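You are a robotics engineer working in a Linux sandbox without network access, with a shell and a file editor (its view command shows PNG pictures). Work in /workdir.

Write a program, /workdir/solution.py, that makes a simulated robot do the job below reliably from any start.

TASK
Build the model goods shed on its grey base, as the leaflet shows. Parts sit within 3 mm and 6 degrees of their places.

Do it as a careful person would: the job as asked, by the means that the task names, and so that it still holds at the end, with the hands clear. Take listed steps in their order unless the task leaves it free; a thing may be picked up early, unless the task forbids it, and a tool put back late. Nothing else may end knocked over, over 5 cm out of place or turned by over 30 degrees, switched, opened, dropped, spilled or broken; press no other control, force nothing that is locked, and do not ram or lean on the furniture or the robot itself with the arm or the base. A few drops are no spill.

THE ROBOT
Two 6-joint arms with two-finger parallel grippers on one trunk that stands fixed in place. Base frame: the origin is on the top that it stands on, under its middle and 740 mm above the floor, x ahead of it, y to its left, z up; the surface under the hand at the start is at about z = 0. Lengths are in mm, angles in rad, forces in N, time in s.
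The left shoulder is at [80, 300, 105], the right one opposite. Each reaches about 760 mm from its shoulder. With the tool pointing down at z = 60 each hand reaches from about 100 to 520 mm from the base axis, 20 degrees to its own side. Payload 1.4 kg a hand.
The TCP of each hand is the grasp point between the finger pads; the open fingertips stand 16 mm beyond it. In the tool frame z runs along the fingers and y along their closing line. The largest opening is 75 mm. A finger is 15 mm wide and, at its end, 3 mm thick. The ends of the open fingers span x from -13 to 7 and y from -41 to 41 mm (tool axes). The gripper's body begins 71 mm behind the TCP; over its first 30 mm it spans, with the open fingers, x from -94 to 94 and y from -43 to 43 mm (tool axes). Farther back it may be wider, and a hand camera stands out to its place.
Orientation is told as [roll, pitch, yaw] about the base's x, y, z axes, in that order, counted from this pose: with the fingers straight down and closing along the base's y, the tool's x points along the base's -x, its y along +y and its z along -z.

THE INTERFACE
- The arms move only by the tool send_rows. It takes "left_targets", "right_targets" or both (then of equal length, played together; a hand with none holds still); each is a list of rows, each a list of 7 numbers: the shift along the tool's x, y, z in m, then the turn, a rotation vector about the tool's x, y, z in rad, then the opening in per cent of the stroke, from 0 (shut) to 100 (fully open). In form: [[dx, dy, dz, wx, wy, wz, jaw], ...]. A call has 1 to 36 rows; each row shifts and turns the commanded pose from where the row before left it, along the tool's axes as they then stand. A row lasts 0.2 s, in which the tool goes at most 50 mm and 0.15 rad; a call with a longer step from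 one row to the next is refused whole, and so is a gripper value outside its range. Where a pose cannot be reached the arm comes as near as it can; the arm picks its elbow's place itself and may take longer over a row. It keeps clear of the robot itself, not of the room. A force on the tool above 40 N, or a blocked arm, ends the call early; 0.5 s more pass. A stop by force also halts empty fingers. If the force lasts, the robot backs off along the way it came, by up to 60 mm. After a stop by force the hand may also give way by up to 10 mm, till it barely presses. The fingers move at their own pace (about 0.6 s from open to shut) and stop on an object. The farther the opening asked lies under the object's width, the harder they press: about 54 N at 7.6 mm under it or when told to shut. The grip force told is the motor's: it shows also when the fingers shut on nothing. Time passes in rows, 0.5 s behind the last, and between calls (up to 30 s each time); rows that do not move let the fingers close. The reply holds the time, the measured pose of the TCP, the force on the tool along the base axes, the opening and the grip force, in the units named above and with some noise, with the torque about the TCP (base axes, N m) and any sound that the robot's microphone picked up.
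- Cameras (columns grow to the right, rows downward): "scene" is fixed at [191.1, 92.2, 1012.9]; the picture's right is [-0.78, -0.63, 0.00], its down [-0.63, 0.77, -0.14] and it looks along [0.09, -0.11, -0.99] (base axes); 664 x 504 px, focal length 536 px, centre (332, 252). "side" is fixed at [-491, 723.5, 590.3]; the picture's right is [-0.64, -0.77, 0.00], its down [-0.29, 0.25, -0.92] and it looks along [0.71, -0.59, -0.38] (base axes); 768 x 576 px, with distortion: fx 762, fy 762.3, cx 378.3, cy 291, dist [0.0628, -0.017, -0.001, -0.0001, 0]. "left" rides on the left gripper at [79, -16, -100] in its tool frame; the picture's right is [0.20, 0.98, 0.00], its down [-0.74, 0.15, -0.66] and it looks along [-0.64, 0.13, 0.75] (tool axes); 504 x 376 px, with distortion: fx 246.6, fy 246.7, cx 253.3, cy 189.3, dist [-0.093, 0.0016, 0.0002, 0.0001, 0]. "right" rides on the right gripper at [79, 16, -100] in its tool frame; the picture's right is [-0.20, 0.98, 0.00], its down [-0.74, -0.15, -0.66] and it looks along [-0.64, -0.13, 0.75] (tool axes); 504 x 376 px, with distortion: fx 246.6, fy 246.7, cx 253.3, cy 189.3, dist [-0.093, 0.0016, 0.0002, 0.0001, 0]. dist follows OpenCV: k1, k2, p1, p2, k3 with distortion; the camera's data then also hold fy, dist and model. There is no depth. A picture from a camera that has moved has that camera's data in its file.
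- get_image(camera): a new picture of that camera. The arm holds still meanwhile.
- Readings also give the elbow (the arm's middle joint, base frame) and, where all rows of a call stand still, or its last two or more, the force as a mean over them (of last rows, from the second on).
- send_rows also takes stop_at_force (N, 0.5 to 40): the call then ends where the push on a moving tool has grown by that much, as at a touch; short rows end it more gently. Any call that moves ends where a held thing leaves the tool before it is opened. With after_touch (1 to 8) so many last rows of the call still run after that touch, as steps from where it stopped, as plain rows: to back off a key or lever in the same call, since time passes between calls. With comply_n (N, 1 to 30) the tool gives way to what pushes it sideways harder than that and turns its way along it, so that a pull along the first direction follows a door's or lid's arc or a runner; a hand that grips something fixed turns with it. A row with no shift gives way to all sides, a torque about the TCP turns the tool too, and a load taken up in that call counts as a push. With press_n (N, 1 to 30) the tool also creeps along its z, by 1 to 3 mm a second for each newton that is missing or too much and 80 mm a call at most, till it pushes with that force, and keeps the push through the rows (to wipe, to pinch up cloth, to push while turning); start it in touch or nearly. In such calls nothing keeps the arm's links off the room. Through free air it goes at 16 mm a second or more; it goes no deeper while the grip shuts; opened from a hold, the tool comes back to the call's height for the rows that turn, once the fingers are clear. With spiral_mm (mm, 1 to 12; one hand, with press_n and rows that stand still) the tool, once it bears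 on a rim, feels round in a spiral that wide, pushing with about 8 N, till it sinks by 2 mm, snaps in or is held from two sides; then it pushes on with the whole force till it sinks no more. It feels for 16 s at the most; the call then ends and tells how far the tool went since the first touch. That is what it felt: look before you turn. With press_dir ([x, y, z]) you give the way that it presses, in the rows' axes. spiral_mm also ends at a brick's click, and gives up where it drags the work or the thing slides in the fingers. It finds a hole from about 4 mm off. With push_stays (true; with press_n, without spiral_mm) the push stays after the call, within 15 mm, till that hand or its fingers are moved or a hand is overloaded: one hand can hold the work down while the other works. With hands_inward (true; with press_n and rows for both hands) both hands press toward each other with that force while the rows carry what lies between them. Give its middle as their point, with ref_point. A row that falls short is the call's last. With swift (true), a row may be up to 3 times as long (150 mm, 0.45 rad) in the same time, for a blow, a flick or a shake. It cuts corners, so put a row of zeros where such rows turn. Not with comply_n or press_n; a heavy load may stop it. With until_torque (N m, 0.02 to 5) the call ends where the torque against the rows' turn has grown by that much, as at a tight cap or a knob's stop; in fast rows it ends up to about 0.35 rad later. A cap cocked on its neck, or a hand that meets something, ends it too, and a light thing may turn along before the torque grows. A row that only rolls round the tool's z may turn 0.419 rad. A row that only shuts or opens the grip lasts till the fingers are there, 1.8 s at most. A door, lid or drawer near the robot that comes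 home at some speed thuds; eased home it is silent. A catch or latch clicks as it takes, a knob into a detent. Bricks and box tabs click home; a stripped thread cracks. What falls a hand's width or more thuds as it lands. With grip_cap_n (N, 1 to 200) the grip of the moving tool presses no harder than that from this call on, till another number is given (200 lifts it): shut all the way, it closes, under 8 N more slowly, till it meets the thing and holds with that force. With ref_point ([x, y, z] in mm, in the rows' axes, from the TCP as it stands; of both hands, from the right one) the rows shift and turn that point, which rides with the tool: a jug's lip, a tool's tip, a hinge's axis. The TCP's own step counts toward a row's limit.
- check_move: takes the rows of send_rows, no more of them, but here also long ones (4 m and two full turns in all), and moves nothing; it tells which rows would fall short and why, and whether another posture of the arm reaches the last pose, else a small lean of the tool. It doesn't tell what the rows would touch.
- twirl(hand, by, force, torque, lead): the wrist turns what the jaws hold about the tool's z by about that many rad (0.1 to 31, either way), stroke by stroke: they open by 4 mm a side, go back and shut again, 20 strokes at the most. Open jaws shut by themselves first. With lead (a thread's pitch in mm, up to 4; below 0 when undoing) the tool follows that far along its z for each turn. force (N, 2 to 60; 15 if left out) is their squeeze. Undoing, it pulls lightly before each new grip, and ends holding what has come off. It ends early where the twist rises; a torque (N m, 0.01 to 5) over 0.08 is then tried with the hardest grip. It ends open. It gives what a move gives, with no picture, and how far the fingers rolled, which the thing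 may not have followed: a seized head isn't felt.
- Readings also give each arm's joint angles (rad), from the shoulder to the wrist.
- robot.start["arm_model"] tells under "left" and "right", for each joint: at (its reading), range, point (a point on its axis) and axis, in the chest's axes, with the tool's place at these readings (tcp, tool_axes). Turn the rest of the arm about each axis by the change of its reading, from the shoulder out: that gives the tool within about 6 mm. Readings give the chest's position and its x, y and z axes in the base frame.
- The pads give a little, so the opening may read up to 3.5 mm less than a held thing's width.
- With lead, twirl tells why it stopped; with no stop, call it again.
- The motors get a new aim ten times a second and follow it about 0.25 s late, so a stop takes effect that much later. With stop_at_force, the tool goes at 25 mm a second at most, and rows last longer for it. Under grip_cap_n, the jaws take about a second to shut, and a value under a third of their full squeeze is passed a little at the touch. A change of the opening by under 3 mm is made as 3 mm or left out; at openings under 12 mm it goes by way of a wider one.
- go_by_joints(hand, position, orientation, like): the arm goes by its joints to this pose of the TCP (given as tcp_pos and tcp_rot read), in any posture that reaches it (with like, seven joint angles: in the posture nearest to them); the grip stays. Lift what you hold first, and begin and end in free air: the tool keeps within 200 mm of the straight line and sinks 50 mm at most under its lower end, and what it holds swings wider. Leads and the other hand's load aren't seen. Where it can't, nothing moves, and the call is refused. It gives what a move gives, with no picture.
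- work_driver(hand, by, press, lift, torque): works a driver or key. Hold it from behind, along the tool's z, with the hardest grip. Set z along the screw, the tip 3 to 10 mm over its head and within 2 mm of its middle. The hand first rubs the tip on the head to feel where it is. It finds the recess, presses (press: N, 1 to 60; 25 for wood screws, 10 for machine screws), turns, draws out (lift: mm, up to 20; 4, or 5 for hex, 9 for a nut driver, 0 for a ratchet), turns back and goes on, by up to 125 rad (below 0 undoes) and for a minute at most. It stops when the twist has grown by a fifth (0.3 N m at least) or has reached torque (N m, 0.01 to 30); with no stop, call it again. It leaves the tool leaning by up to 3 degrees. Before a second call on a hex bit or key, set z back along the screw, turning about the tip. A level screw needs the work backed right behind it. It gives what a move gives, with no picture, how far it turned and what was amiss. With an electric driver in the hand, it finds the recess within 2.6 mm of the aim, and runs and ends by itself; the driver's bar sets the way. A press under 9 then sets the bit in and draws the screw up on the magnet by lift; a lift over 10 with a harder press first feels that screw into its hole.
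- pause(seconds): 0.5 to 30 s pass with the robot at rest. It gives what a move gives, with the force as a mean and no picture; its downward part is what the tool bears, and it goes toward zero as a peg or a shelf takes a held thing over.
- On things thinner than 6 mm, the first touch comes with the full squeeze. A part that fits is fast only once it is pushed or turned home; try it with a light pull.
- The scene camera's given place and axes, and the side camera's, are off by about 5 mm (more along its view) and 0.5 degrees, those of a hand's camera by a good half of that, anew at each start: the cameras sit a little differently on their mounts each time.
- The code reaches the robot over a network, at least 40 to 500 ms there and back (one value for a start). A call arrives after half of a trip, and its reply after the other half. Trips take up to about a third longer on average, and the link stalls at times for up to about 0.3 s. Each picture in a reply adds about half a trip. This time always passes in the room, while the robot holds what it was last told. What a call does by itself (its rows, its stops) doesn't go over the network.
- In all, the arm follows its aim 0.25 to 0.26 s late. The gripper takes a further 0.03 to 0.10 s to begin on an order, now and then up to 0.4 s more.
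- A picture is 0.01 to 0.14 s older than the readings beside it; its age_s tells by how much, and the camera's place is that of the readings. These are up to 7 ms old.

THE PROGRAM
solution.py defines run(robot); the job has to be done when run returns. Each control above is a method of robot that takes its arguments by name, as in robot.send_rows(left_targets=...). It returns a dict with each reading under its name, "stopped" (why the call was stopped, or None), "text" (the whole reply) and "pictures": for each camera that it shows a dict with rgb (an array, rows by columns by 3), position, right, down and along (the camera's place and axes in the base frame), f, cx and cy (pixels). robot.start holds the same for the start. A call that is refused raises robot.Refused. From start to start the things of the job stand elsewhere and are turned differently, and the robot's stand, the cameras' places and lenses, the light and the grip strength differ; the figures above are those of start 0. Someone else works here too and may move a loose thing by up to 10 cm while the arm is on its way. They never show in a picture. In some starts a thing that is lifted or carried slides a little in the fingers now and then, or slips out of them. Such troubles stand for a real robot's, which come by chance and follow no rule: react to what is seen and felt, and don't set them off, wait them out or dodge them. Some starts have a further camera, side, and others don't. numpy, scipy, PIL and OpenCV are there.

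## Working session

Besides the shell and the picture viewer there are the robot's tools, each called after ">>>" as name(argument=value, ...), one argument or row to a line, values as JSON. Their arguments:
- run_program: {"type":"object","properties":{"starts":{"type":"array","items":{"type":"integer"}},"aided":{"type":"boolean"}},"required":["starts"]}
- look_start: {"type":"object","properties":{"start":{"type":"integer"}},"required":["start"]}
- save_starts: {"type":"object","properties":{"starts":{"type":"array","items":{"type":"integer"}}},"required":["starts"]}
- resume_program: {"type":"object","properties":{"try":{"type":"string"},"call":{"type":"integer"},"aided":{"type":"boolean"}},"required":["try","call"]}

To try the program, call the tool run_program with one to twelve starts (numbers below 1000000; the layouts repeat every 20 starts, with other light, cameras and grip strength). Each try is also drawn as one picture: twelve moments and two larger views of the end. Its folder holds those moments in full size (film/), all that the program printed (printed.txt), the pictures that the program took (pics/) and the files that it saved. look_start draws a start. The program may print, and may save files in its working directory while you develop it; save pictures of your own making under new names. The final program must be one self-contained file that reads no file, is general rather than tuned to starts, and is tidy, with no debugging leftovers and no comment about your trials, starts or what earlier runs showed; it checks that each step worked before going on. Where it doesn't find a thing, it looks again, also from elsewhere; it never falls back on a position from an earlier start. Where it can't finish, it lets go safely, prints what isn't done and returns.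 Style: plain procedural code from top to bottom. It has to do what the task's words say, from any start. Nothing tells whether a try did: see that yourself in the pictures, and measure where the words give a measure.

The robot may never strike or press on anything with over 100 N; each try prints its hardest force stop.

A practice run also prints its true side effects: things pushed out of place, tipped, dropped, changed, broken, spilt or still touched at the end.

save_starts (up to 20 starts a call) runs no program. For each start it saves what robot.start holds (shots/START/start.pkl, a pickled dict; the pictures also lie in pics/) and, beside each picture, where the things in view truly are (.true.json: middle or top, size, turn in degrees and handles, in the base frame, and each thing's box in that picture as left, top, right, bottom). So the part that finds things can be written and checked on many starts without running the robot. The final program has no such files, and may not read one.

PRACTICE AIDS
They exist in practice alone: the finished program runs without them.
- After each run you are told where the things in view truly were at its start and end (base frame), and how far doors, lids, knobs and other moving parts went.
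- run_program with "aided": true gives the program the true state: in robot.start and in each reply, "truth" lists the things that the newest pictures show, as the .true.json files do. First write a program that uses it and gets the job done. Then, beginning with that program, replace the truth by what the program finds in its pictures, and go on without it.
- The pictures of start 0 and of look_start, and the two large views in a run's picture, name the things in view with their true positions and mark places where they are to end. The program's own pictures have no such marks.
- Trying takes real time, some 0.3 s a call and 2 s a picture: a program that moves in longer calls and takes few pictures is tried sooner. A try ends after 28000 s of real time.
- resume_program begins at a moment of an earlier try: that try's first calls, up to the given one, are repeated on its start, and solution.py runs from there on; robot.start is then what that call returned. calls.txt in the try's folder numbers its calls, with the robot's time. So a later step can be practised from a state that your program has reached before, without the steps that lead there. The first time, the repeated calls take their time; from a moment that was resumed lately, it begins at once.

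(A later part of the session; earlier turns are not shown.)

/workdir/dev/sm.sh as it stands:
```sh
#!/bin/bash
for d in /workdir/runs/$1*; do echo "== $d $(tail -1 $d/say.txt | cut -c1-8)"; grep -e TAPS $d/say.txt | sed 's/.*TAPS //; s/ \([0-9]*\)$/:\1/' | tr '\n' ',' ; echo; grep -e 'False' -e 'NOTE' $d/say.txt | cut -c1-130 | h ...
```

>>> run_program(
  starts=[6000,6001,6002,6003,6004,6005,6006,6007,6008,6009],
)

```text
start 6000: the program ran to its end; ended at 1441 s after 647 calls; force stops 0; side effects: none; picture: runs/050_start6000/film.png
truly, at the start (base frame, mm): goods shed base middle [387.0, -42.0, 10.0], turned 100.0 degrees; grooved timber post middle [260.0, -227.0, 41.0], turned -90.0 degrees; grooved timber post middle [260.0, -275.0, 41.0], turned -90.0 degrees; grooved timber post middle [260.0, -323.0, 41.0], turned -90.0 degrees; grooved timber post middle [310.0, -227.0, 41.0], turned -90.0 degrees; grooved timber post middle [310.0, -275.0, 41.0], turned -90.0 degrees; grooved timber post middle [310.0, -323.0, 41.0], turned -90.0 degrees; door panel middle [261.0, 127.0, 35.0], turned -90.0 degrees; window panel middle [307.0, 127.0, 35.0], turned -90.0 degrees; window panel middle [353.0, 127.0, 35.0], turned -90.0 degrees; plain brick panel middle [399.0, 127.0, 35.0], turned -90.0 degrees; plastered partition middle [261.0, 217.0, 50.0], turned -90.0 degrees; brick gable middle [330.0, 217.0, 50.0], turned -90.0 degrees; brick gable middle [400.0, 217.0, 50.0], turned -90.0 degrees; ridge beam middle [136.0, 150.0, 8.0], turned 77.0 degrees; slate roof middle [436.0, -303.0, 26.0], turned -77.0 degrees
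truly, at the end (base frame, mm): goods shed base middle [387.0, -42.0, 10.0], turned 100.0 degrees; grooved timber post middle [349.0, -59.0, 42.0], turned 10.0 degrees; grooved timber post middle [416.0, 22.0, 42.0], turned -170.0 degrees; grooved timber post middle [337.0, 8.0, 42.0], turned -80.0 degrees; grooved timber post middle [440.0, -112.0, 42.0], turned 100.0 degrees; grooved timber post middle [361.0, -126.0, 42.0], turned -170.0 degrees; grooved timber post middle [428.0, -45.0, 42.0], turned -80.0 degrees; door panel middle [434.0, -79.0, 49.0], turned -80.0 degrees; window panel middle [343.0, -25.0, 49.0], turned -80.0 degrees; window panel middle [422.0, -11.0, 49.0], turned -80.0 degrees; plain brick panel middle [356.0, -93.0, 49.0], turned -80.0 degrees; plastered partition middle [388.0, -52.0, 64.0], turned -170.0 degrees; brick gable middle [400.0, -119.0, 64.0], turned -170.0 degrees; brick gable middle [376.0, 15.0, 64.0], turned 11.0 degrees; ridge beam middle [388.0, -52.0, 106.0], turned 100.0 degrees; slate roof middle [388.0, -51.0, 101.0], turned 100.0 degrees
The shed is built.

start 6001: the program ran to its end; ended at 1774 s after 778 calls; force stops 0; side effects: none; picture: runs/050_start6001/film.png
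truly, at the start (base frame, mm): goods shed base middle [290.0, -27.0, 10.0], turned -3.0 degrees; grooved timber post middle [260.0, -227.0, 41.0], turned -90.0 degrees; grooved timber post middle [260.0, -275.0, 41.0], turned -90.0 degrees; grooved timber post middle [260.0, -323.0, 41.0], turned -90.0 degrees; grooved timber post middle [310.0, -227.0, 41.0], turned -90.0 degrees; grooved timber post middle [310.0, -275.0, 41.0], turned -90.0 degrees; grooved timber post middle [310.0, -323.0, 41.0], turned -90.0 degrees; door panel middle [261.0, 127.0, 35.0], turned -90.0 degrees; window panel middle [307.0, 127.0, 35.0], turned -90.0 degrees; window panel middle [353.0, 127.0, 35.0], turned -90.0 degrees; plain brick panel middle [399.0, 127.0, 35.0], turned -90.0 degrees; plastered partition middle [261.0, 217.0, 50.0], turned -90.0 degrees; brick gable middle [330.0, 217.0, 50.0], turned -90.0 degrees; brick gable middle [400.0, 217.0, 50.0], turned -90.0 degrees; ridge beam middle [523.0, 240.0, 8.0], turned 131.0 degrees; slate roof middle [439.0, -291.0, 26.0], turned 92.0 degrees
truly, at the end (base frame, mm): goods shed base middle [290.0, -27.0, 10.0], turned -3.0 degrees; grooved timber post middle [282.0, 13.0, 42.0], turned -93.0 degrees; grooved timber post middle [346.0, -70.0, 42.0], turned -93.0 degrees; grooved timber post middle [350.0, 10.0, 42.0], turned -93.0 degrees; grooved timber post middle [210.0, -64.0, 42.0], turned 87.0 degrees; grooved timber post middle [214.0, 16.0, 42.0], turned -2.0 degrees; grooved timber post middle [278.0, -67.0, 42.0], turned 177.0 degrees; door panel middle [243.0, -66.0, 49.0], turned 178.0 degrees; window panel middle [315.0, 11.0, 49.0], turned 177.0 degrees; window panel middle [312.0, -69.0, 49.0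], turned -3.0 degrees; plain brick panel middle [248.0, 15.0, 49.0], turned -3.0 degrees; plastered partition middle [280.0, -27.0, 64.0], turned 87.0 degrees; brick gable middle [212.0, -24.0, 64.0], turned -93.0 degrees; brick gable middle [348.0, -30.0, 64.0], turned -93.0 degrees; ridge beam middle [280.0, -27.0, 106.0], turned 177.0 degrees; slate roof middle [280.0, -27.0, 101.0], turned -3.0 degrees
The shed is built.

start 6002: the program ran to its end; ended at 1589 s after 692 calls; force stops 0; side effects: none; picture: runs/050_start6002/film.png
truly, at the start (base frame, mm): goods shed base middle [338.0, -79.0, 10.0], turned -169.0 degrees; grooved timber post middle [210.0, -227.0, 41.0], turned -90.0 degrees; grooved timber post middle [210.0, -275.0, 41.0], turned -90.0 degrees; grooved timber post middle [210.0, -323.0, 41.0], turned -90.0 degrees; grooved timber post middle [260.0, -227.0, 41.0], turned -90.0 degrees; grooved timber post middle [260.0, -275.0, 41.0], turned -90.0 degrees; grooved timber post middle [260.0, -323.0, 41.0], turned -90.0 degrees; door panel middle [211.0, 127.0, 35.0], turned -90.0 degrees; window panel middle [257.0, 127.0, 35.0], turned -90.0 degrees; window panel middle [303.0, 127.0, 35.0], turned -90.0 degrees; plain brick panel middle [349.0, 127.0, 35.0], turned -90.0 degrees; plastered partition middle [211.0, 217.0, 50.0], turned -90.0 degrees; brick gable middle [280.0, 217.0, 50.0], turned -90.0 degrees; brick gable middle [350.0, 217.0, 50.0], turned -90.0 degrees; ridge beam middle [405.0, 216.0, 8.0], turned 98.0 degrees; slate roof middle [398.0, -280.0, 26.0], turned 102.0 degrees
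truly, at the end (base frame, mm): goods shed base middle [338.0, -79.0, 10.0], turned -169.0 degrees; grooved timber post middle [355.0, -116.0, 42.0], turned -79.0 degrees; grooved timber post middle [273.0, -50.0, 42.0], turned -80.0 degrees; grooved timber post middle [288.0, -129.0, 42.0], turned 10.0 degrees; grooved timber post middle [407.0, -25.0, 42.0], turned -79.0 degrees; grooved timber post middle [422.0, -104.0, 42.0], turned 10.0 degrees; grooved timber post middle [340.0, -38.0, 42.0], turned 11.0 degrees; door panel middle [374.0, -32.0, 49.0], turned -169.0 degrees; window panel middle [321.0, -123.0, 49.0], turned -170.0 degrees; window panel middle [306.0, -45.0, 49.0], turned -169.0 degrees; plain brick panel middle [389.0, -110.0, 49.0], turned -170.0 degrees; plastered partition middle [348.0, -77.0, 64.0], turned -79.0 degrees; brick gable middle [415.0, -64.0, 64.0], turned -80.0 degrees; brick gable middle [280.0, -90.0, 64.0], turned -79.0 degrees; ridge beam middle [347.0, -78.0, 106.0], turned 11.0 degrees; slate roof middle [348.0, -77.0, 101.0], turned -169.0 degrees
The shed is built.

start 6003: the program ran to its end; ended at 1566 s after 646 calls; force stops 0; side effects: none; picture: runs/050_start6003/film.png
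truly, at the start (base frame, mm): goods shed base middle [248.0, -43.0, 10.0], turned -112.0 degrees; grooved timber post middle [260.0, -227.0, 41.0], turned -90.0 degrees; grooved timber post middle [260.0, -275.0, 41.0], turned -90.0 degrees; grooved timber post middle [260.0, -323.0, 41.0], turned -90.0 degrees; grooved timber post middle [310.0, -227.0, 41.0], turned -90.0 degrees; grooved timber post middle [310.0, -275.0, 41.0], turned -90.0 degrees; grooved timber post middle [310.0, -323.0, 41.0], turned -90.0 degrees; door panel middle [261.0, 127.0, 35.0], turned -90.0 degrees; window panel middle [307.0, 127.0, 35.0], turned -90.0 degrees; window panel middle [353.0, 127.0, 35.0], turned -90.0 degrees; plain brick panel middle [399.0, 127.0, 35.0], turned -90.0 degrees; plastered partition middle [261.0, 217.0, 50.0], turned -90.0 degrees; brick gable middle [330.0, 217.0, 50.0], turned -90.0 degrees; brick gable middle [400.0, 217.0, 50.0], turned -90.0 degrees; ridge beam middle [566.0, 231.0, 8.0], turned -169.0 degrees; slate roof middle [411.0, -306.0, 26.0], turned -104.0 degrees
truly, at the end (base frame, mm): goods shed base middle [248.0, -43.0, 10.0], turned -112.0 degrees; grooved timber post middle [288.0, -48.0, 42.0], turned 68.0 degrees; grooved timber post middle [189.0, -82.0, 42.0], turned 68.0 degrees; grooved timber post middle [263.0, -111.0, 42.0], turned 69.0 degrees; grooved timber post middle [239.0, 45.0, 42.0], turned 68.0 degrees; grooved timber post middle [314.0, 15.0, 42.0], turned -22.0 degrees; grooved timber post middle [214.0, -18.0, 42.0], turned -22.0 degrees; door panel middle [227.0, 14.0, 49.0], turned -112.0 degrees; window panel middle [275.0, -79.0, 49.0], turned -112.0 degrees; window panel middle [201.0, -50.0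, 49.0], turned -112.0 degrees; plain brick panel middle [301.0, -16.0, 49.0], turned -112.0 degrees; plastered partition middle [251.0, -33.0, 64.0], turned -22.0 degrees; brick gable middle [276.0, 31.0, 64.0], turned 158.0 degrees; brick gable middle [225.0, -97.0, 64.0], turned -22.0 degrees; ridge beam middle [251.0, -32.0, 106.0], turned 68.0 degrees; slate roof middle [251.0, -33.0, 101.0], turned -112.0 degrees
The shed is built.

start 6004: the program ran to its end; ended at 1474 s after 663 calls; force stops 0; side effects: none; picture: runs/050_start6004/film.png
truly, at the start (base frame, mm): goods shed base middle [319.0, -47.0, 10.0], turned -105.0 degrees; grooved timber post middle [260.0, -227.0, 41.0], turned -90.0 degrees; grooved timber post middle [260.0, -275.0, 41.0], turned -90.0 degrees; grooved timber post middle [260.0, -323.0, 41.0], turned -90.0 degrees; grooved timber post middle [310.0, -227.0, 41.0], turned -90.0 degrees; grooved timber post middle [310.0, -275.0, 41.0], turned -90.0 degrees; grooved timber post middle [310.0, -323.0, 41.0], turned -90.0 degrees; door panel middle [261.0, 127.0, 35.0], turned -90.0 degrees; window panel middle [307.0, 127.0, 35.0], turned -90.0 degrees; window panel middle [353.0, 127.0, 35.0], turned -90.0 degrees; plain brick panel middle [399.0, 127.0, 35.0], turned -90.0 degrees; plastered partition middle [261.0, 217.0, 50.0], turned -90.0 degrees; brick gable middle [330.0, 217.0, 50.0], turned -90.0 degrees; brick gable middle [400.0, 217.0, 50.0], turned -90.0 degrees; ridge beam middle [503.0, 195.0, 8.0], turned -61.0 degrees; slate roof middle [435.0, -278.0, 26.0], turned -95.0 degrees
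truly, at the end (base frame, mm): goods shed base middle [320.0, -47.0, 10.0], turned -105.0 degrees; grooved timber post middle [361.0, -47.0, 42.0], turned -15.0 degrees; grooved timber post middle [266.0, -93.0, 42.0], turned -14.0 degrees; grooved timber post middle [343.0, -113.0, 42.0], turned -15.0 degrees; grooved timber post middle [300.0, 39.0, 42.0], turned 76.0 degrees; grooved timber post middle [378.0, 19.0, 42.0], turned 75.0 degrees; grooved timber post middle [283.0, -27.0, 42.0], turned 166.0 degrees; door panel middle [292.0, 7.0, 49.0], turned -105.0 degrees; window panel middle [352.0, -80.0, 49.0], turned -105.0 degrees; window panel middle [275.0, -60.0, 49.0], turned -105.0 degrees; plain brick panel middle [369.0, -13.0, 49.0], turned -105.0 degrees; plastered partition middle [322.0, -37.0, 64.0], turned -15.0 degrees; brick gable middle [339.0, 30.0, 64.0], turned -15.0 degrees; brick gable middle [305.0, -103.0, 64.0], turned -14.0 degrees; ridge beam middle [322.0, -37.0, 106.0], turned -104.0 degrees; slate roof middle [322.0, -36.0, 101.0], turned -104.0 degrees
The shed is built.

start 6005: the program ran to its end; ended at 1670 s after 668 calls; force stops 0; side effects: none; picture: runs/050_start6005/film.png
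truly, at the start (base frame, mm): goods shed base middle [322.0, -41.0, 10.0], turned -160.0 degrees; grooved timber post middle [260.0, -227.0, 41.0], turned -90.0 degrees; grooved timber post middle [260.0, -275.0, 41.0], turned -90.0 degrees; grooved timber post middle [260.0, -323.0, 41.0], turned -90.0 degrees; grooved timber post middle [310.0, -227.0, 41.0], turned -90.0 degrees; grooved timber post middle [310.0, -275.0, 41.0], turned -90.0 degrees; grooved timber post middle [310.0, -323.0, 41.0], turned -90.0 degrees; door panel middle [261.0, 127.0, 35.0], turned -90.0 degrees; window panel middle [307.0, 127.0, 35.0], turned -90.0 degrees; window panel middle [353.0, 127.0, 35.0], turned -90.0 degrees; plain brick panel middle [399.0, 127.0, 35.0], turned -90.0 degrees; plastered partition middle [261.0, 217.0, 50.0], turned -90.0 degrees; brick gable middle [330.0, 217.0, 50.0], turned -90.0 degrees; brick gable middle [400.0, 217.0, 50.0], turned -90.0 degrees; ridge beam middle [547.0, 249.0, 8.0], turned 23.0 degrees; slate roof middle [431.0, -304.0, 26.0], turned -90.0 degrees
truly, at the end (base frame, mm): goods shed base middle [322.0, -41.0, 10.0], turned -160.0 degrees; grooved timber post middle [345.0, -75.0, 42.0], turned 20.0 degrees; grooved timber post middle [253.0, -24.0, 42.0], turned -70.0 degrees; grooved timber post middle [281.0, -99.0, 42.0], turned -70.0 degrees; grooved timber post middle [382.0, 23.0, 42.0], turned 20.0 degrees; grooved timber post middle [409.0, -52.0, 42.0], turned -70.0 degrees; grooved timber post middle [318.0, 0.0, 42.0], turned 111.0 degrees; door panel middle [350.0, 11.0, 49.0], turned -160.0 degrees; window panel middle [313.0, -87.0, 49.0], turned -160.0 degrees; window panel middle [285.0, -12.0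, 49.0], turned -160.0 degrees; plain brick panel middle [377.0, -63.0, 49.0], turned 20.0 degrees; plastered partition middle [332.0, -38.0, 64.0], turned -70.0 degrees; brick gable middle [395.0, -15.0, 64.0], turned -70.0 degrees; brick gable middle [267.0, -61.0, 64.0], turned -70.0 degrees; ridge beam middle [332.0, -37.0, 106.0], turned 19.0 degrees; slate roof middle [332.0, -38.0, 101.0], turned -160.0 degrees
The shed is built.

start 6006: the program ran to its end; ended at 1607 s after 665 calls; force stops 0; side effects: none; picture: runs/050_start6006/film.png
truly, at the start (base frame, mm): goods shed base middle [337.0, -46.0, 10.0], turned -89.0 degrees; grooved timber post middle [260.0, -227.0, 41.0], turned -90.0 degrees; grooved timber post middle [260.0, -275.0, 41.0], turned -90.0 degrees; grooved timber post middle [260.0, -323.0, 41.0], turned -90.0 degrees; grooved timber post middle [310.0, -227.0, 41.0], turned -90.0 degrees; grooved timber post middle [310.0, -275.0, 41.0], turned -90.0 degrees; grooved timber post middle [310.0, -323.0, 41.0], turned -90.0 degrees; door panel middle [261.0, 127.0, 35.0], turned -90.0 degrees; window panel middle [307.0, 127.0, 35.0], turned -90.0 degrees; window panel middle [353.0, 127.0, 35.0], turned -90.0 degrees; plain brick panel middle [399.0, 127.0, 35.0], turned -90.0 degrees; plastered partition middle [261.0, 217.0, 50.0], turned -90.0 degrees; brick gable middle [330.0, 217.0, 50.0], turned -90.0 degrees; brick gable middle [400.0, 217.0, 50.0], turned -90.0 degrees; ridge beam middle [583.0, 191.0, 8.0], turned -175.0 degrees; slate roof middle [430.0, -265.0, 26.0], turned -90.0 degrees
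truly, at the end (base frame, mm): goods shed base middle [337.0, -46.0, 10.0], turned -89.0 degrees; grooved timber post middle [377.0, -36.0, 42.0], turned -89.0 degrees; grooved timber post middle [297.0, -105.0, 42.0], turned -90.0 degrees; grooved timber post middle [377.0, -104.0, 42.0], turned 1.0 degrees; grooved timber post middle [296.0, 32.0, 42.0], turned -89.0 degrees; grooved timber post middle [376.0, 32.0, 42.0], turned -89.0 degrees; grooved timber post middle [297.0, -37.0, 42.0], turned -89.0 degrees; door panel middle [296.0, -2.0, 49.0], turned -89.0 degrees; window panel middle [377.0, -70.0, 49.0], turned -90.0 degrees; window panel middle [298.0, -70.0, 49.0], turned -89.0 degrees; plain brick panel middle [376.0, -1.0, 49.0], turned -89.0 degrees; plastered partition middle [337.0, -36.0, 64.0], turned 1.0 degrees; brick gable middle [336.0, 33.0, 64.0], turned 0.0 degrees; brick gable middle [338.0, -105.0, 64.0], turned 1.0 degrees; ridge beam middle [337.0, -37.0, 106.0], turned 90.0 degrees; slate roof middle [337.0, -35.0, 101.0], turned -89.0 degrees
The shed is built.

start 6007: the program ran to its end; ended at 1632 s after 727 calls; force stops 0; side effects: none; picture: runs/050_start6007/film.png
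truly, at the start (base frame, mm): goods shed base middle [259.0, 3.0, 10.0], turned -76.0 degrees; grooved timber post middle [260.0, -177.0, 41.0], turned -90.0 degrees; grooved timber post middle [260.0, -225.0, 41.0], turned -90.0 degrees; grooved timber post middle [260.0, -273.0, 41.0], turned -90.0 degrees; grooved timber post middle [310.0, -177.0, 41.0], turned -90.0 degrees; grooved timber post middle [310.0, -225.0, 41.0], turned -90.0 degrees; grooved timber post middle [310.0, -273.0, 41.0], turned -90.0 degrees; door panel middle [261.0, 177.0, 35.0], turned -90.0 degrees; window panel middle [307.0, 177.0, 35.0], turned -90.0 degrees; window panel middle [353.0, 177.0, 35.0], turned -90.0 degrees; plain brick panel middle [399.0, 177.0, 35.0], turned -90.0 degrees; plastered partition middle [261.0, 267.0, 50.0], turned -90.0 degrees; brick gable middle [330.0, 267.0, 50.0], turned -90.0 degrees; brick gable middle [400.0, 267.0, 50.0], turned -90.0 degrees; ridge beam middle [476.0, 180.0, 8.0], turned 97.0 degrees; slate roof middle [423.0, -244.0, 26.0], turned -90.0 degrees
truly, at the end (base frame, mm): goods shed base middle [259.0, 3.0, 10.0], turned -76.0 degrees; grooved timber post middle [295.0, 23.0, 42.0], turned 14.0 degrees; grooved timber post middle [235.0, -63.0, 42.0], turned -75.0 degrees; grooved timber post middle [312.0, -43.0, 42.0], turned 104.0 degrees; grooved timber post middle [201.0, 69.0, 42.0], turned 14.0 degrees; grooved timber post middle [279.0, 89.0, 42.0], turned -76.0 degrees; grooved timber post middle [218.0, 3.0, 42.0], turned -76.0 degrees; door panel middle [209.0, 37.0, 49.0], turned -76.0 degrees; window panel middle [303.0, -10.0, 49.0], turned -76.0 degrees; window panel middle [227.0, -29.0, 49.0], turned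 -75.0 degrees; plain brick panel middle [287.0, 56.0, 49.0], turned -76.0 degrees; plastered partition middle [257.0, 13.0, 64.0], turned 14.0 degrees; brick gable middle [240.0, 79.0, 64.0], turned -166.0 degrees; brick gable middle [274.0, -53.0, 64.0], turned 14.0 degrees; ridge beam middle [257.0, 13.0, 106.0], turned -75.0 degrees; slate roof middle [257.0, 13.0, 101.0], turned -75.0 degrees
The shed is built.

start 6008: the program ran to its end; ended at 1746 s after 592 calls; force stops 0; side effects: none; picture: runs/050_start6008/film.png
truly, at the start (base frame, mm): goods shed base middle [319.0, -52.0, 10.0], turned -84.0 degrees; grooved timber post middle [260.0, -227.0, 41.0], turned -90.0 degrees; grooved timber post middle [260.0, -275.0, 41.0], turned -90.0 degrees; grooved timber post middle [260.0, -323.0, 41.0], turned -90.0 degrees; grooved timber post middle [310.0, -227.0, 41.0], turned -90.0 degrees; grooved timber post middle [310.0, -275.0, 41.0], turned -90.0 degrees; grooved timber post middle [310.0, -323.0, 41.0], turned -90.0 degrees; door panel middle [261.0, 127.0, 35.0], turned -90.0 degrees; window panel middle [307.0, 127.0, 35.0], turned -90.0 degrees; window panel middle [353.0, 127.0, 35.0], turned -90.0 degrees; plain brick panel middle [399.0, 127.0, 35.0], turned -90.0 degrees; plastered partition middle [261.0, 217.0, 50.0], turned -90.0 degrees; brick gable middle [330.0, 217.0, 50.0], turned -90.0 degrees; brick gable middle [400.0, 217.0, 50.0], turned -90.0 degrees; ridge beam middle [464.0, 218.0, 8.0], turned -87.0 degrees; slate roof middle [431.0, -299.0, 26.0], turned -85.0 degrees
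truly, at the end (base frame, mm): goods shed base middle [319.0, -52.0, 10.0], turned -84.0 degrees; grooved timber post middle [358.0, -37.0, 42.0], turned -174.0 degrees; grooved timber post middle [285.0, -116.0, 43.0], turned -84.0 degrees; grooved timber post middle [366.0, -106.0, 43.0], turned 7.0 degrees; grooved timber post middle [271.0, 22.0, 43.0], turned 6.0 degrees; grooved timber post middle [350.0, 31.0, 42.0], turned 96.0 degrees; grooved timber post middle [278.0, -45.0, 43.0], turned -173.0 degrees; door panel middle [274.0, -11.0, 49.0], turned -83.0 degrees; window panel middle [361.0, -70.0, 49.0], turned -84.0 degrees; window panel middle [282.0, -81.0, 60.0], turned -86.0 degrees; plain brick panel middle [354.0, -3.0, 49.0], turned -84.0 degrees; plastered partition middle [186.0, 146.0, 46.0], turned 99.0 degrees; brick gable middle [310.0, 27.0, 64.0], turned -174.0 degrees; brick gable middle [326.0, -112.0, 64.0], turned 7.0 degrees; ridge beam middle [464.0, 218.0, 8.0], turned -87.0 degrees; slate roof middle [431.0, -299.0, 26.0], turned -85.0 degrees
Not done: post 1, post 3, post 5, post 6, partition, gable 1, gable 2, door, window 2, beam, roof, chimney, vent, barrel, pot

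start 6009: the program ran to its end; ended at 1515 s after 702 calls; force stops 0; side effects: none; picture: runs/050_start6009/film.png
truly, at the start (base frame, mm): goods shed base middle [298.0, -68.0, 10.0], turned -90.0 degrees; grooved timber post middle [260.0, -227.0, 41.0], turned -90.0 degrees; grooved timber post middle [260.0, -275.0, 41.0], turned -90.0 degrees; grooved timber post middle [260.0, -323.0, 41.0], turned -90.0 degrees; grooved timber post middle [310.0, -227.0, 41.0], turned -90.0 degrees; grooved timber post middle [310.0, -275.0, 41.0], turned -90.0 degrees; grooved timber post middle [310.0, -323.0, 41.0], turned -90.0 degrees; door panel middle [261.0, 127.0, 35.0], turned -90.0 degrees; window panel middle [307.0, 127.0, 35.0], turned -90.0 degrees; window panel middle [353.0, 127.0, 35.0], turned -90.0 degrees; plain brick panel middle [399.0, 127.0, 35.0], turned -90.0 degrees; plastered partition middle [261.0, 217.0, 50.0], turned -90.0 degrees; brick gable middle [330.0, 217.0, 50.0], turned -90.0 degrees; brick gable middle [400.0, 217.0, 50.0], turned -90.0 degrees; ridge beam middle [518.0, 237.0, 8.0], turned 52.0 degrees; slate roof middle [423.0, -294.0, 26.0], turned -93.0 degrees
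truly, at the end (base frame, mm): goods shed base middle [298.0, -68.0, 10.0], turned -90.0 degrees; grooved timber post middle [338.0, -58.0, 42.0], turned -180.0 degrees; grooved timber post middle [258.0, -127.0, 42.0], turned -90.0 degrees; grooved timber post middle [338.0, -127.0, 42.0], turned -90.0 degrees; grooved timber post middle [258.0, 10.0, 42.0], turned 0.0 degrees; grooved timber post middle [338.0, 10.0, 42.0], turned -90.0 degrees; grooved timber post middle [258.0, -58.0, 42.0], turned 90.0 degrees; door panel middle [258.0, -24.0, 49.0], turned -90.0 degrees; window panel middle [338.0, -93.0, 49.0], turned -90.0 degrees; window panel middle [257.0, -93.0, 49.0], turned -90.0 degrees; plain brick panel middle [337.0, -24.0, 49.0], turned -90.0 degrees; plastered partition middle [298.0, -58.0, 64.0], turned 0.0 degrees; brick gable middle [298.0, 10.0, 64.0], turned 0.0 degrees; brick gable middle [298.0, -127.0, 64.0], turned 0.0 degrees; ridge beam middle [298.0, -58.0, 106.0], turned -90.0 degrees; slate roof middle [298.0, -58.0, 101.0], turned -90.0 degrees
The shed is built.
```

```bash
cd /workdir/dev; ./sm.sh 050 8 | cut -c1-200
```

```text
== /workdir/runs/050_start6000 [1456] E
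post 1:1,post 2:1,post 3:2,post 4:1,post 5:1,post 6:2,partition:1,gable 1:1,gable 2:1,plain:1,window 1:1,door:1,window 2:1,beam:1,roof:1,chimney:1,vent:1,barrel:1,pot:1,
[342]   NOTE slid [ 0.68 -0.07 -0.07  0.69  0.59] [-0.34  0.    1.11  0.01  3.01 -0.03]
[737]   NOTE slid [0.51 0.7  0.73 0.75 0.47 0.5 ] [ 1.58  0.02  2.23  0.02 -1.18 -0.02]
[787]   NOTE slid [ 0.57  0.61 -0.09 -0.09 -0.09  0.35] [-0.46 -0.01 -0.9  -0.03 -1.74  0.09]
[894] NOTE recheck post 1 False [ 0.02  0.08  0.36 -0.    0.01 -0.16]
[938]   NOTE slid [ 0.74  0.75 -0.06 -0.06 -0.06  0.37] [-0.59 -0.02 -0.59 -0.   -1.91  0.14]
[956]   NOTE slid [ 0.84 -0.05  0.87] [ 0.37 -0.    0.86 -0.    2.15  0.  ]
[1434] NOTE recheck roof True [ 0.88  0.68 -0.09 -0.07  0.02 -0.04]
The shed is built.
== /workdir/runs/050_start6001 [1731] E
post 1:2,post 2:1,post 3:1,post 4:1,post 5:1,post 6:2,partition:1,gable 1:1,gable 2:1,gable 1:1,plain:1,window 1:1,door:1,window 2:1,beam:1,roof:1,chimney:1,vent:1,barrel:3,pot:1,
[320]   NOTE slid [ 0.8   0.83 -0.05 -0.05  0.51  0.42] [ 0.34 -0.02 -2.16 -0.01 -1.38 -0.01]
[669] NOTE recheck post 2 False [-0.05 -0.11  0.6  -0.07 -0.01  0.05]
[673] spot post 2 -> False 0.1s
[680] spot post 2 -> False 0.1s
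[680] inspect post 2 -> False 10.9s
[738] NOTE recheck gable 1 False [-1.25 -0.25  1.1  -0.04 -0.78 -0.72]
[819] NOTE recheck gable 1 False [-1.7  -2.1   1.17 -0.03 -0.98 -0.23]
[825] spot gable 1 -> False 0.1s
The shed is built.
== /workdir/runs/050_start6002 [1559] E
post 1:1,post 2:1,post 3:1,post 4:1,post 5:2,post 6:3,partition:1,gable 1:1,gable 2:1,plain:1,window 1:1,door:1,window 2:1,beam:1,roof:1,chimney:1,vent:3,barrel:2,pot:1,
[313]   NOTE slid [ 0.73 -0.06 -0.06  0.74  0.53  0.46] [-0.37  0.01  1.56 -0.03  2.65  0.01]
[449]   NOTE slid [ 0.74 -0.06 -0.06  0.76  0.71  0.62] [-0.45  0.01  1.55 -0.03  2.52 -0.  ]
[522]   NOTE slid [ 0.68 -0.07 -0.07  0.52  0.69  0.6 ] [ 0.12 -0.01 10.71  0.02 -0.02  0.  ]
[532]   NOTE slid [0.5  0.74] [ -0.35  -0.   -10.21  -0.04   0.37  -0.01]
[655]   NOTE slid [ 0.78 -0.05  0.81  0.75  0.55  0.57] [-0.02  0.04  0.69  0.09 -2.2  -0.06]
[906]   NOTE slid [ 0.56 -0.1  -0.1   0.57  0.39  0.25] [0.02 0.01 1.61 0.03 2.58 0.05]
[968]   NOTE slid [ 0.72 -0.06  0.75 -0.06 -0.06  0.7 ] [ 0.56 -0.01  1.28 -0.    1.73  0.03]
[1253]   NOTE slid [0.72 0.8  0.83 0.82 0.83 0.82] [-0.44  0.04 -0.15 -0.03 -3.69  0.07]
The shed is built.
== /workdir/runs/050_start6003 [1533] E
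post 1:1,post 2:1,post 3:1,post 4:1,post 5:1,post 6:1,partition:1,gable 1:1,gable 2:1,plain:1,window 1:1,door:1,window 2:1,beam:1,roof:1,chimney:1,vent:1,barrel:1,pot:1,
[242] spot vent -> False 0.2s
[285]   NOTE slid [ 0.72  0.76  0.67 -0.06  0.65  0.62] [ 0.57 -0.03  1.61  0.13 -0.15 -0.03]
[384]   NOTE slid [ 0.7  -0.07 -0.07  0.76  0.49  0.42] [-0.54  0.01  1.25  0.07  3.56 -0.02]
[427]   NOTE slid [ 0.79 -0.05 -0.05  0.86  0.76  0.68] [-0.37 -0.03  2.83  0.15  0.08 -0.06]
[481]   NOTE slid [ 0.64 -0.08 -0.08  0.79  0.78  0.41] [-0.48  0.02  2.88  0.05  1.49  0.04]
[529]   NOTE slid [0.7  0.83 0.8  0.81 0.83 0.64] [-0.55 -0.01  6.16  0.06  1.61 -0.02]
[610]   NOTE slid [0.58 0.58 0.56 0.5  0.45 0.38] [ 1.12  0.    1.89  0.02 -4.99  0.08]
[630] NOTE recheck post 3 False [-0.   -0.11  0.36 -0.06 -0.13  0.2 ]
The shed is built.
== /workdir/runs/050_start6004 [1476] E
post 1:1,post 2:1,post 3:2,post 4:1,post 5:1,post 6:1,partition:1,gable 1:1,gable 2:1,plain:1,window 1:1,door:1,window 2:1,beam:1,roof:2,chimney:1,vent:1,barrel:1,pot:1,
[740] spot plain -> False 0.1s
[843]   NOTE slid [ 0.53  0.56 -0.1  -0.1   0.28  0.12] [-0.48 -0.09 -1.    0.   -1.47 -0.11]
[1351] spot barrel -> False 0.0s
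[1446] NOTE recheck roof True [-1.37 -0.34 -0.03  0.07 -0.01  0.26]
The shed is built.
== /workdir/runs/050_start6005 [1622] E
post 1:1,post 2:1,post 3:1,post 4:1,post 5:2,post 6:1,partition:1,gable 1:1,gable 2:1,plain:3,window 1:1,door:1,window 2:1,beam:1,roof:2,chimney:1,vent:1,barrel:1,pot:1,
[775]   NOTE slid [ 0.62 -0.08 -0.08  0.63  0.41  0.4 ] [ 1.82  0.02  1.69  0.07  2.68 -0.1 ]
[817]   NOTE slid [ 0.64  0.67 -0.08  0.4   0.42  0.37] [-2.44  0.01 -2.67 -0.01 -0.85  0.01]
[844] NOTE recheck gable 1 False [-0.54 -0.28  0.24 -0.26  0.02 -0.18]
[896]   NOTE slid [0.69 0.73 0.73 0.58 0.33 0.33] [-1.15  0.08 -1.72  0.06 -1.01  0.09]
[1599] NOTE recheck roof True [-0.49  0.4  -0.1   0.07 -0.06 -0.23]
The shed is built.
== /workdir/runs/050_start6006 [1581] E
post 1:1,post 2:1,post 3:1,post 4:2,post 5:1,post 6:1,partition:1,gable 1:1,gable 2:1,plain:1,window 1:1,door:1,window 2:1,beam:1,beam:1,roof:1,chimney:1,vent:1,barrel:1,pot:1,
[765]   NOTE slid [ 0.75 -0.05 -0.05  0.77  0.6   0.52] [ 0.46  0.03  1.17  0.01  1.89 -0.05]
[1443] spot barrel -> False 0.0s
[1553] NOTE recheck roof True [-1.19  0.54 -0.04 -0.    0.03  0.15]
The shed is built.
== /workdir/runs/050_start6007 [1633] E
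post 1:1,post 2:1,post 3:1,post 4:2,post 5:2,post 6:2,partition:1,gable 1:1,gable 2:1,plain:1,window 1:1,door:1,window 2:1,beam:1,roof:4,chimney:1,vent:1,barrel:1,pot:1,roof:1,
[700] NOTE recheck post 1 False [-0.09  0.02  0.48 -0.01 -0.02 -0.08]
[1419] spot barrel -> False 0.1s
[1527] NOTE recheck roof True [-2.34  0.16 -0.01  0.06  0.07  0.22]
The shed is built.
== /workdir/runs/050_start6008 [1830] E
post 1:1,post 2:1,post 3:1,post 4:1,post 5:1,post 6:2,partition:1,gable 1:1,gable 2:1,plain:1,window 1:1,door:1,window 2:1,partition:1,
[747] NOTE recheck post 1 False [-0.16  0.18  0.54 -0.1   0.    0.21]
[1084]   NOTE slid [ 0.83  0.82 -0.05  0.83  0.82] [ 0.72  0.01  1.9  -0.    3.73 -0.02]
[1105] NOTE recheck partition False [-0.46 -0.42  0.29  0.06 -0.05 -0.07]
[1381] NOTE unseen or blocked partition 10
[1381] insert right partition base -> False 233.7s
[1384] NOTE aside partition
[1410] spot partition -> False 0.2s
[1423] spot partition -> False 0.1s
Not done: post 1, post 3, post 5, post 6, partition, gable 1, gable 2, door, window 2, beam, roof, chimney, vent, barrel, pot
== /workdir/runs/050_start6009 [1549] E
post 1:1,post 2:1,post 3:1,post 4:1,post 5:1,post 6:1,partition:1,gable 1:1,gable 2:1,gable 2:1,plain:1,window 1:1,door:1,window 2:1,beam:7,roof:1,chimney:1,vent:1,barrel:1,pot:1,
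[243] spot vent -> False 0.2s
[620] NOTE recheck post 1 False [-0.22  0.17  0.41 -0.05  0.01  0.17]
[1150] NOTE recheck partition False [ 0.38 -0.37  0.35  0.06  0.09  0.04]
[1522] NOTE recheck roof True [-0.27  0.42 -0.05  0.07  0.03 -0.03]
The shed is built.
```

View /workdir/runs/050_start6008/film.png

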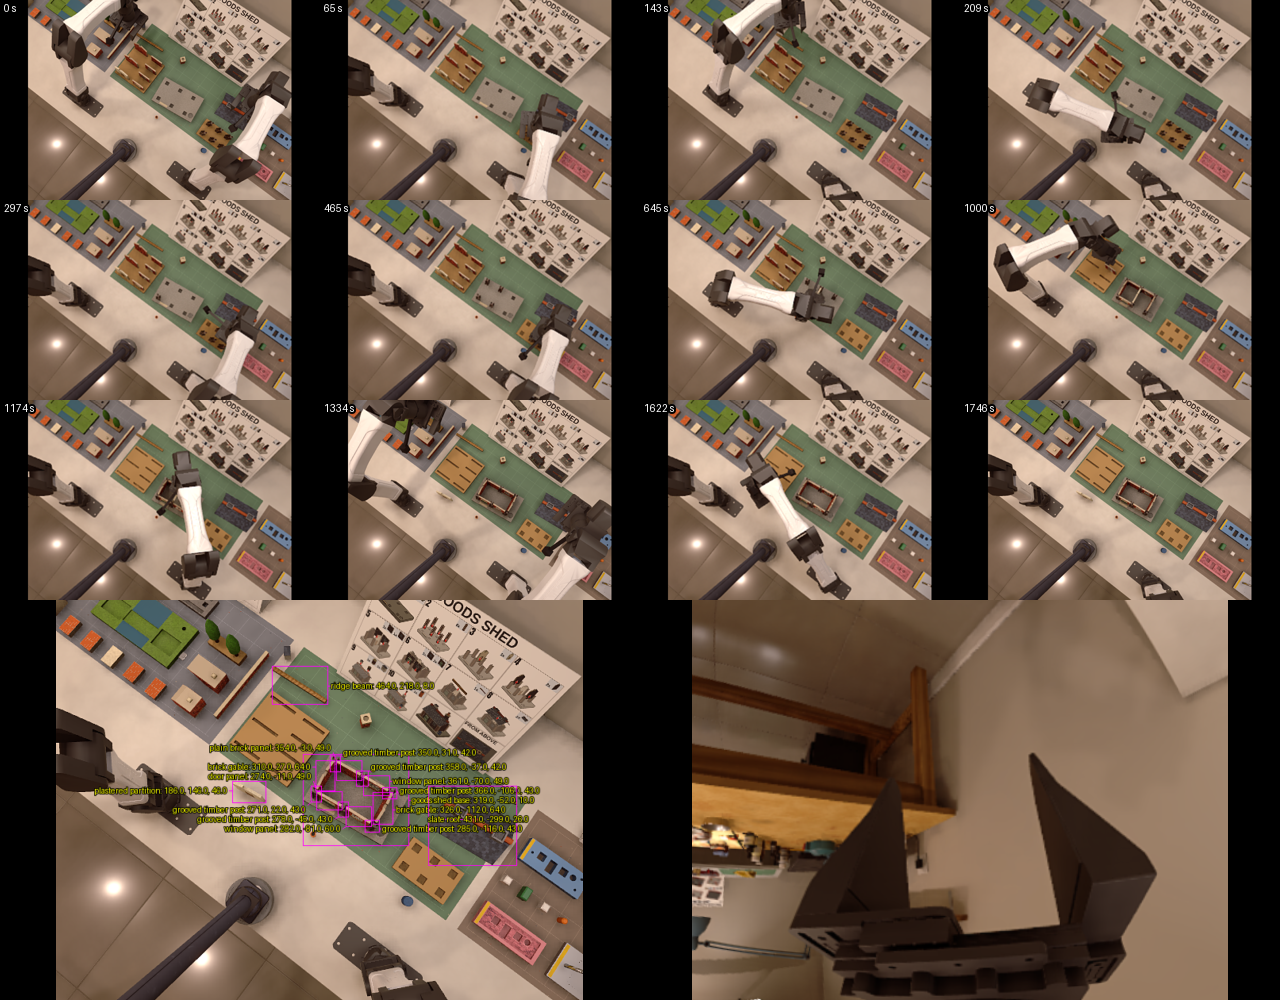

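```bash
cd /workdir/dev; . ./f.sh; cat f.sh; awk -F'[][]' '$2>=1060 && $2<=1215' ../runs/050_start6008/say.txt | grep -v -e 'route ->' -e 'pass_through' -e ' way ' -e 'viewpoint' | cut -c1-260 | head -90
```

```text
f () { grep -v -e '  fit' -e 'grip shares' -e ' route .*True' -e 'pass_through.*True' -e 'plan_move' -e viewpoint -e ' approach ' -e ' opening ' -e '  way ' -e '  share ' -e ' judged ' -e 'spot .*True' -e 'inspect .*True' $1/say.txt | awk -F'[][]' -v a=${2:-0} -v b=${3:-99999} '$2>=a && $2<=b' | sed 's/  */ /g; s/\] \[[^]]*\] grip/] grip/; s/array//g' | cut -c1-${4:-150}; }
[1063]   fit 109 {'window 2': (68, 0.84)} 0.1s
[1063]   fit 109 {'window 2': (65, 0.85)} 0.1s
[1063]   fit 109 {'window 2': (69, 0.87)} 0.1s
[1063]   fit 109 {'window 2': (62, 0.84)} 0.1s
[1063]   fit 109 {'window 2': (66, 0.85)} 0.1s
[1063]   fit 109 {'window 2': (57, 0.58)} 0.1s
[1063]   grip shares [ 0.7  -0.07 -0.07 -0.07 -0.07  0.37] [-0.06  0.01  0.09 -0.02 -0.06  0.02]
[1064]   fit 109 {'post rack': (148, 0.97), 'post 2': (2, 1.0), 'post 3': (54, 0.93), 'post 4': (66, 0.92), 'post 5': (31, 1.0), 'post 6': (44, 0.82), 'door': (22, 0.86), 'window 1': (27, 1.0), 'plain': (67, 0.93), 'partition': (119, 0.4), 'gable 2': (42, 0.79
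[1064]   seen True [-0.95  1.64 68.41  0.24  5.96  0.03] 71.5 [0.56 0.22 0.48] grip [1.35 0.   0.72 0.04 0.35 0.03]
[1073]   lowered, by readings [-1.62 -1.55 50.54  0.07  0.49 -0.01] 50.8 [0. 0.] 1 missed [0.32 0.46]
[1074]   fit 110 {'window 2': (55, 0.87)} 0.1s
[1074]   fit 110 {'window 2': (54, 0.87)} 0.1s
[1074]   fit 110 {'window 2': (56, 0.86)} 0.0s
[1074]   fit 110 {'window 2': (58, 0.84)} 0.0s
[1074]   fit 110 {'window 2': (56, 0.88)} 0.0s
[1074]   fit 110 {'window 2': (55, 0.89)} 0.0s
[1074]   grip shares [ 0.84 -0.05 -0.05 -0.05 -0.05 -0.05] [ 0.02  0.    0.08 -0.01 -0.01 -0.  ]
[1075]   fit 110 {'post rack': (169, 0.92), 'post 2': (2, 1.0), 'post 3': (50, 0.74), 'post 4': (72, 0.81), 'post 5': (31, 0.39), 'post 6': (41, 0.83), 'door': (22, 0.82), 'window 1': (28, 1.0), 'plain': (90, 0.88), 'partition': (120, 0.32), 'gable 2': (67, 0.
[1075]   seen True [-2.91 -1.63 50.71 -0.08  0.34  0.47] 50.9 [0.56 0.22 0.5 ] grip [1.37 0.   0.81 0.03 0.35 0.03]
[1083]   lowered, by readings [-4.03 -1.48 11.56 -0.71  1.54 -0.02] 12.4 [0. 0.] 1 missed [0.32 0.46]
[1084]   fit 111 {'window 2': (23, 0.91)} 0.0s
[1084]   fit 111 {'window 2': (25, 1.0)} 0.0s
[1084]   fit 111 {'window 2': (25, 0.96)} 0.0s
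[1084]   fit 111 {'window 2': (27, 0.93)} 0.0s
[1084]   fit 111 {'window 2': (27, 0.93)} 0.0s
[1084]   NOTE slid [ 0.83  0.82 -0.05  0.83  0.82] [ 0.72  0.01  1.9  -0.    3.73 -0.02]
[1085]   fit 111 {'post rack': (135, 0.99), 'post 3': (55, 0.42), 'post 4': (80, 0.47), 'post 5': (25, 0.48), 'post 6': (19, 0.05), 'door': (26, 0.46), 'window 1': (11, 0.73), 'plain': (104, 0.91), 'partition': (125, 0.16), 'gable 1': (7, 0.0), 'gable 2': (50,
[1086]   fit 111 {'post rack': (137, 0.98), 'post 3': (51, 0.53), 'post 4': (76, 0.61), 'post 5': (25, 0.48), 'post 6': (16, 0.0), 'door': (29, 0.83), 'window 1': (9, 0.78), 'plain': (104, 0.71), 'gable 1': (8, 0.0), 'gable 2': (63, 0.22), 'base': (94, 0.83), 
[1086]   seen True [-0.31 -1.28  9.36 -0.8  -2.01 -0.14] 10.5 [1.2  0.22 0.67] grip [2.1  0.01 2.71 0.03 4.07 0.01]
[1093]   lowered, by readings [-0.85 -0.32  4.86 -0.17  0.53 -0.  ] 5.1 [0. 0.] 1 missed [0.32 0.46]
[1094]   fit 112 {'window 2': (21, 0.9)} 0.0s
[1095]   fit 112 {'window 2': (17, 0.94)} 0.1s
[1095]   fit 112 {'window 2': (18, 0.89)} 0.1s
[1095]   fit 112 {'window 2': (21, 0.95)} 0.0s
[1095]   grip shares [ 0.85  0.85 -0.05 -0.05] [ 0.01  0.01 -0.17 -0.   -0.1  -0.02]
[1095]   fit 112 {'post rack': (143, 0.97), 'post 3': (48, 0.44), 'post 4': (78, 0.46), 'post 5': (26, 0.73), 'post 6': (14, 0.0), 'door': (36, 0.72), 'window 1': (15, 0.6), 'plain': (92, 0.66), 'gable 1': (16, 0.0), 'gable 2': (42, 0.19), 'base': (99, 0.88), 
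[1095]   fit 112 {'post rack': (145, 0.97), 'post 3': (47, 0.43), 'post 4': (79, 0.51), 'post 5': (26, 0.81), 'post 6': (15, 0.0), 'door': (39, 0.69), 'window 1': (13, 0.62), 'plain': (91, 0.67), 'gable 1': (17, 0.06), 'base': (97, 0.87), 'roof': (2, 0.0), 'ba
[1095]   seen True [-0.88 -1.08  5.08 -0.43  0.76 -0.02] 5.5 [1.21 0.23 0.67] grip [ 2.11  0.02  2.53  0.03  3.98 -0.01]
[1095] TAPS window 2 1
[1095] insert left window 2 base -> True 43.7s
[1104]   fit 113 {'post rack': (172, 0.97), 'post 3': (55, 0.58), 'post 4': (77, 0.42), 'post 5': (35, 0.66), 'post 6': (18, 0.0), 'door': (27, 0.78), 'window 1': (8, 0.88), 'plain': (115, 0.65), 'gable 1': (23, 0.0), 'base': (88, 0.88), 'roof': (28, 0.82), 'b
[1104]   fit 113 {'window 2': (34, 0.97)} 0.2s
[1105]   fit 113 {'window 2': (34, 0.97)} 0.1s
[1105]   share window 2 0.97
[1105] spot window 2 -> True 0.3s
[1105]   seated? window 2 True [-2.72 -1.45  2.49 -0.1  -0.16  0.39] [1.83 0.51 1.43 0.58 1.29 0.46]
[1105] build_step window 2 -> True 79.7s
[1105] NOTE recheck partition False [-0.46 -0.42  0.29  0.06 -0.05 -0.07]
[1106] route left -> True 0.0s
[1110]   fit 114 {'post rack': (114, 0.96), 'wall rack': (2, 1.0), 'post 1': (14, 0.5), 'post 2': (48, 0.75), 'post 3': (40, 0.82), 'post 4': (54, 0.78), 'post 5': (35, 0.77), 'post 6': (27, 0.19), 'door': (61, 0.85), 'window 1': (27, 0.81), 'window 2': (54, 0
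[1110]   fit 114 {'post rack': (116, 0.97), 'wall rack': (2, 1.0), 'post 1': (12, 0.42), 'post 2': (49, 0.76), 'post 3': (40, 0.8), 'post 4': (54, 0.81), 'post 5': (34, 0.79), 'post 6': (26, 0.15), 'door': (60, 0.82), 'window 1': (28, 0.82), 'window 2': (53, 0
[1110]   fit 114 {'partition': (119, 0.71)} 0.1s
[1110]   fit 114 {'partition': (118, 0.69)} 0.0s
[1110]   share partition 0.69
[1110] spot partition -> True 0.1s
[1110] inspect partition -> True 5.9s
[1110] locate partition -> True 5.9s
[1110]   seated? partition True [-0.61 -3.46  0.26  0.07 -0.05 -0.63] [0.22 0.31 0.09 0.08 0.09 0.45]
[1111] STEP partition right 0.99 tilt 10 lean 0 [ 0.  0. 54.] 5.5 1.0 base [-10.   0.  18.] 0
[1111] plan_move partition -> True 0.2s
[1112] route left -> True 0.0s
[1118] route right -> True 0.2s
[1124]   fit 115 {'post rack': (195, 0.83), 'wall rack': (316, 0.83), 'post 1': (55, 0.27), 'post 2': (47, 0.83), 'post 3': (49, 0.2), 'post 4': (34, 0.62), 'post 5': (53, 0.42), 'post 6': (49, 0.12), 'door': (97, 0.34), 'window 1': (42, 0.79), 'window 2': (40
[1125]   fit 115 {'post rack': (193, 0.82), 'wall rack': (315, 0.83), 'post 1': (55, 0.29), 'post 2': (50, 0.82), 'post 3': (53, 0.23), 'post 4': (36, 0.64), 'post 5': (51, 0.37), 'door': (95, 0.35), 'window 1': (43, 0.81), 'plain': (46, 0.85), 'partition': (9
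[1125]   approach 66 [ 0.73  0.48  2.28  0.16  0.34 -0.16] [0.44 0.25 0.46 0.11 0.13 0.34]
[1125]   approach 0 [12.55  0.33 67.42  0.16  0.34 -0.16] [0.44 0.25 0.46 0.11 0.13 0.34]
[1129]   fit 116 {'post rack': (79, 0.8), 'wall rack': (246, 0.9), 'post 1': (87, 0.28), 'post 2': (66, 0.67), 'post 3': (75, 0.21), 'post 4': (20, 0.6), 'post 5': (78, 0.15), 'door': (204, 0.26), 'window 1': (32, 0.69), 'plain': (65, 0.6), 'partition': (92, 0
[1130]   fit 116 {'post rack': (81, 0.8), 'wall rack': (247, 0.89), 'post 1': (83, 0.27), 'post 2': (66, 0.56), 'post 3': (67, 0.22), 'post 4': (20, 0.55), 'door': (200, 0.26), 'window 1': (31, 0.68), 'plain': (62, 0.63), 'partition': (91, 0.49), 'base': (183,
[1130]   approach 0 [-1.31  0.23 -0.83 -0.03  0.09  0.1 ] [0.39 0.2  0.44 0.11 0.13 0.3 ]
[1137]   opening 5.2 5.5
[1137]   grip [-1.98 -0.01 -0.79 -0.01  0.06  0.  ] [0.86 0.15 0.71 0.3  0.27 0.4 ]
[1147] take right partition -> True 36.7s
[1149]   carry partition [17. 28.] -0.3 0
[1149] route right -> True 0.1s
[1154]   fit 117 {'partition': (120, 0.79)} 0.1s
[1154]   fit 117 {'partition': (117, 0.79)} 0.1s
[1154]   fit 117 {'partition': (119, 0.79)} 0.1s
[1154]   fit 117 {'partition': (98, 0.45)} 0.1s
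[1154]   fit 117 {'partition': (129, 0.29)} 0.1s
[1154]   fit 117 {'partition': (96, 0.33)} 0.1s
[1154]   grip shares [ 0.67 -0.07 -0.07  0.36  0.29  0.32] [ 0.1   0.    0.05  0.13 -0.15  0.09]
[1154]   fit 117 {'post rack': (207, 0.86), 'wall rack': (311, 0.88), 'post 1': (34, 0.18), 'post 2': (48, 0.67), 'post 3': (57, 0.23), 'post 4': (30, 0.7), 'door': (70, 0.33), 'window 1': (28, 0.93), 'plain': (49, 1.0), 'base': (74, 0.89), 'roof': (163, 0.72)
[1154]   seen True [-1.14  0.28 93.87  0.19  5.57 -0.3 ] 97.3 [0.55 0.28 0.39] grip [-1.88 -0.01 -0.77  0.13 -0.1   0.09]
[1159]   fit 118 {'partition': (120, 0.8)} 0.1s
[1159]   fit 118 {'partition': (94, 0.72)} 0.1s
[1159]   fit 118 {'partition': (121, 0.78)} 0.1s
[1159]   fit 118 {'partition': (120, 0.78)} 0.2s
[1159]   fit 118 {'partition': (96, 0.41)} 0.1s
[1159]   fit 118 {'partition': (94, 0.4)} 0.1s
[1159]   grip shares [ 0.65 -0.08 -0.08 -0.08  0.24  0.26] [ 0.05 -0.01 -0.09  0.04 -0.08  0.03]
```

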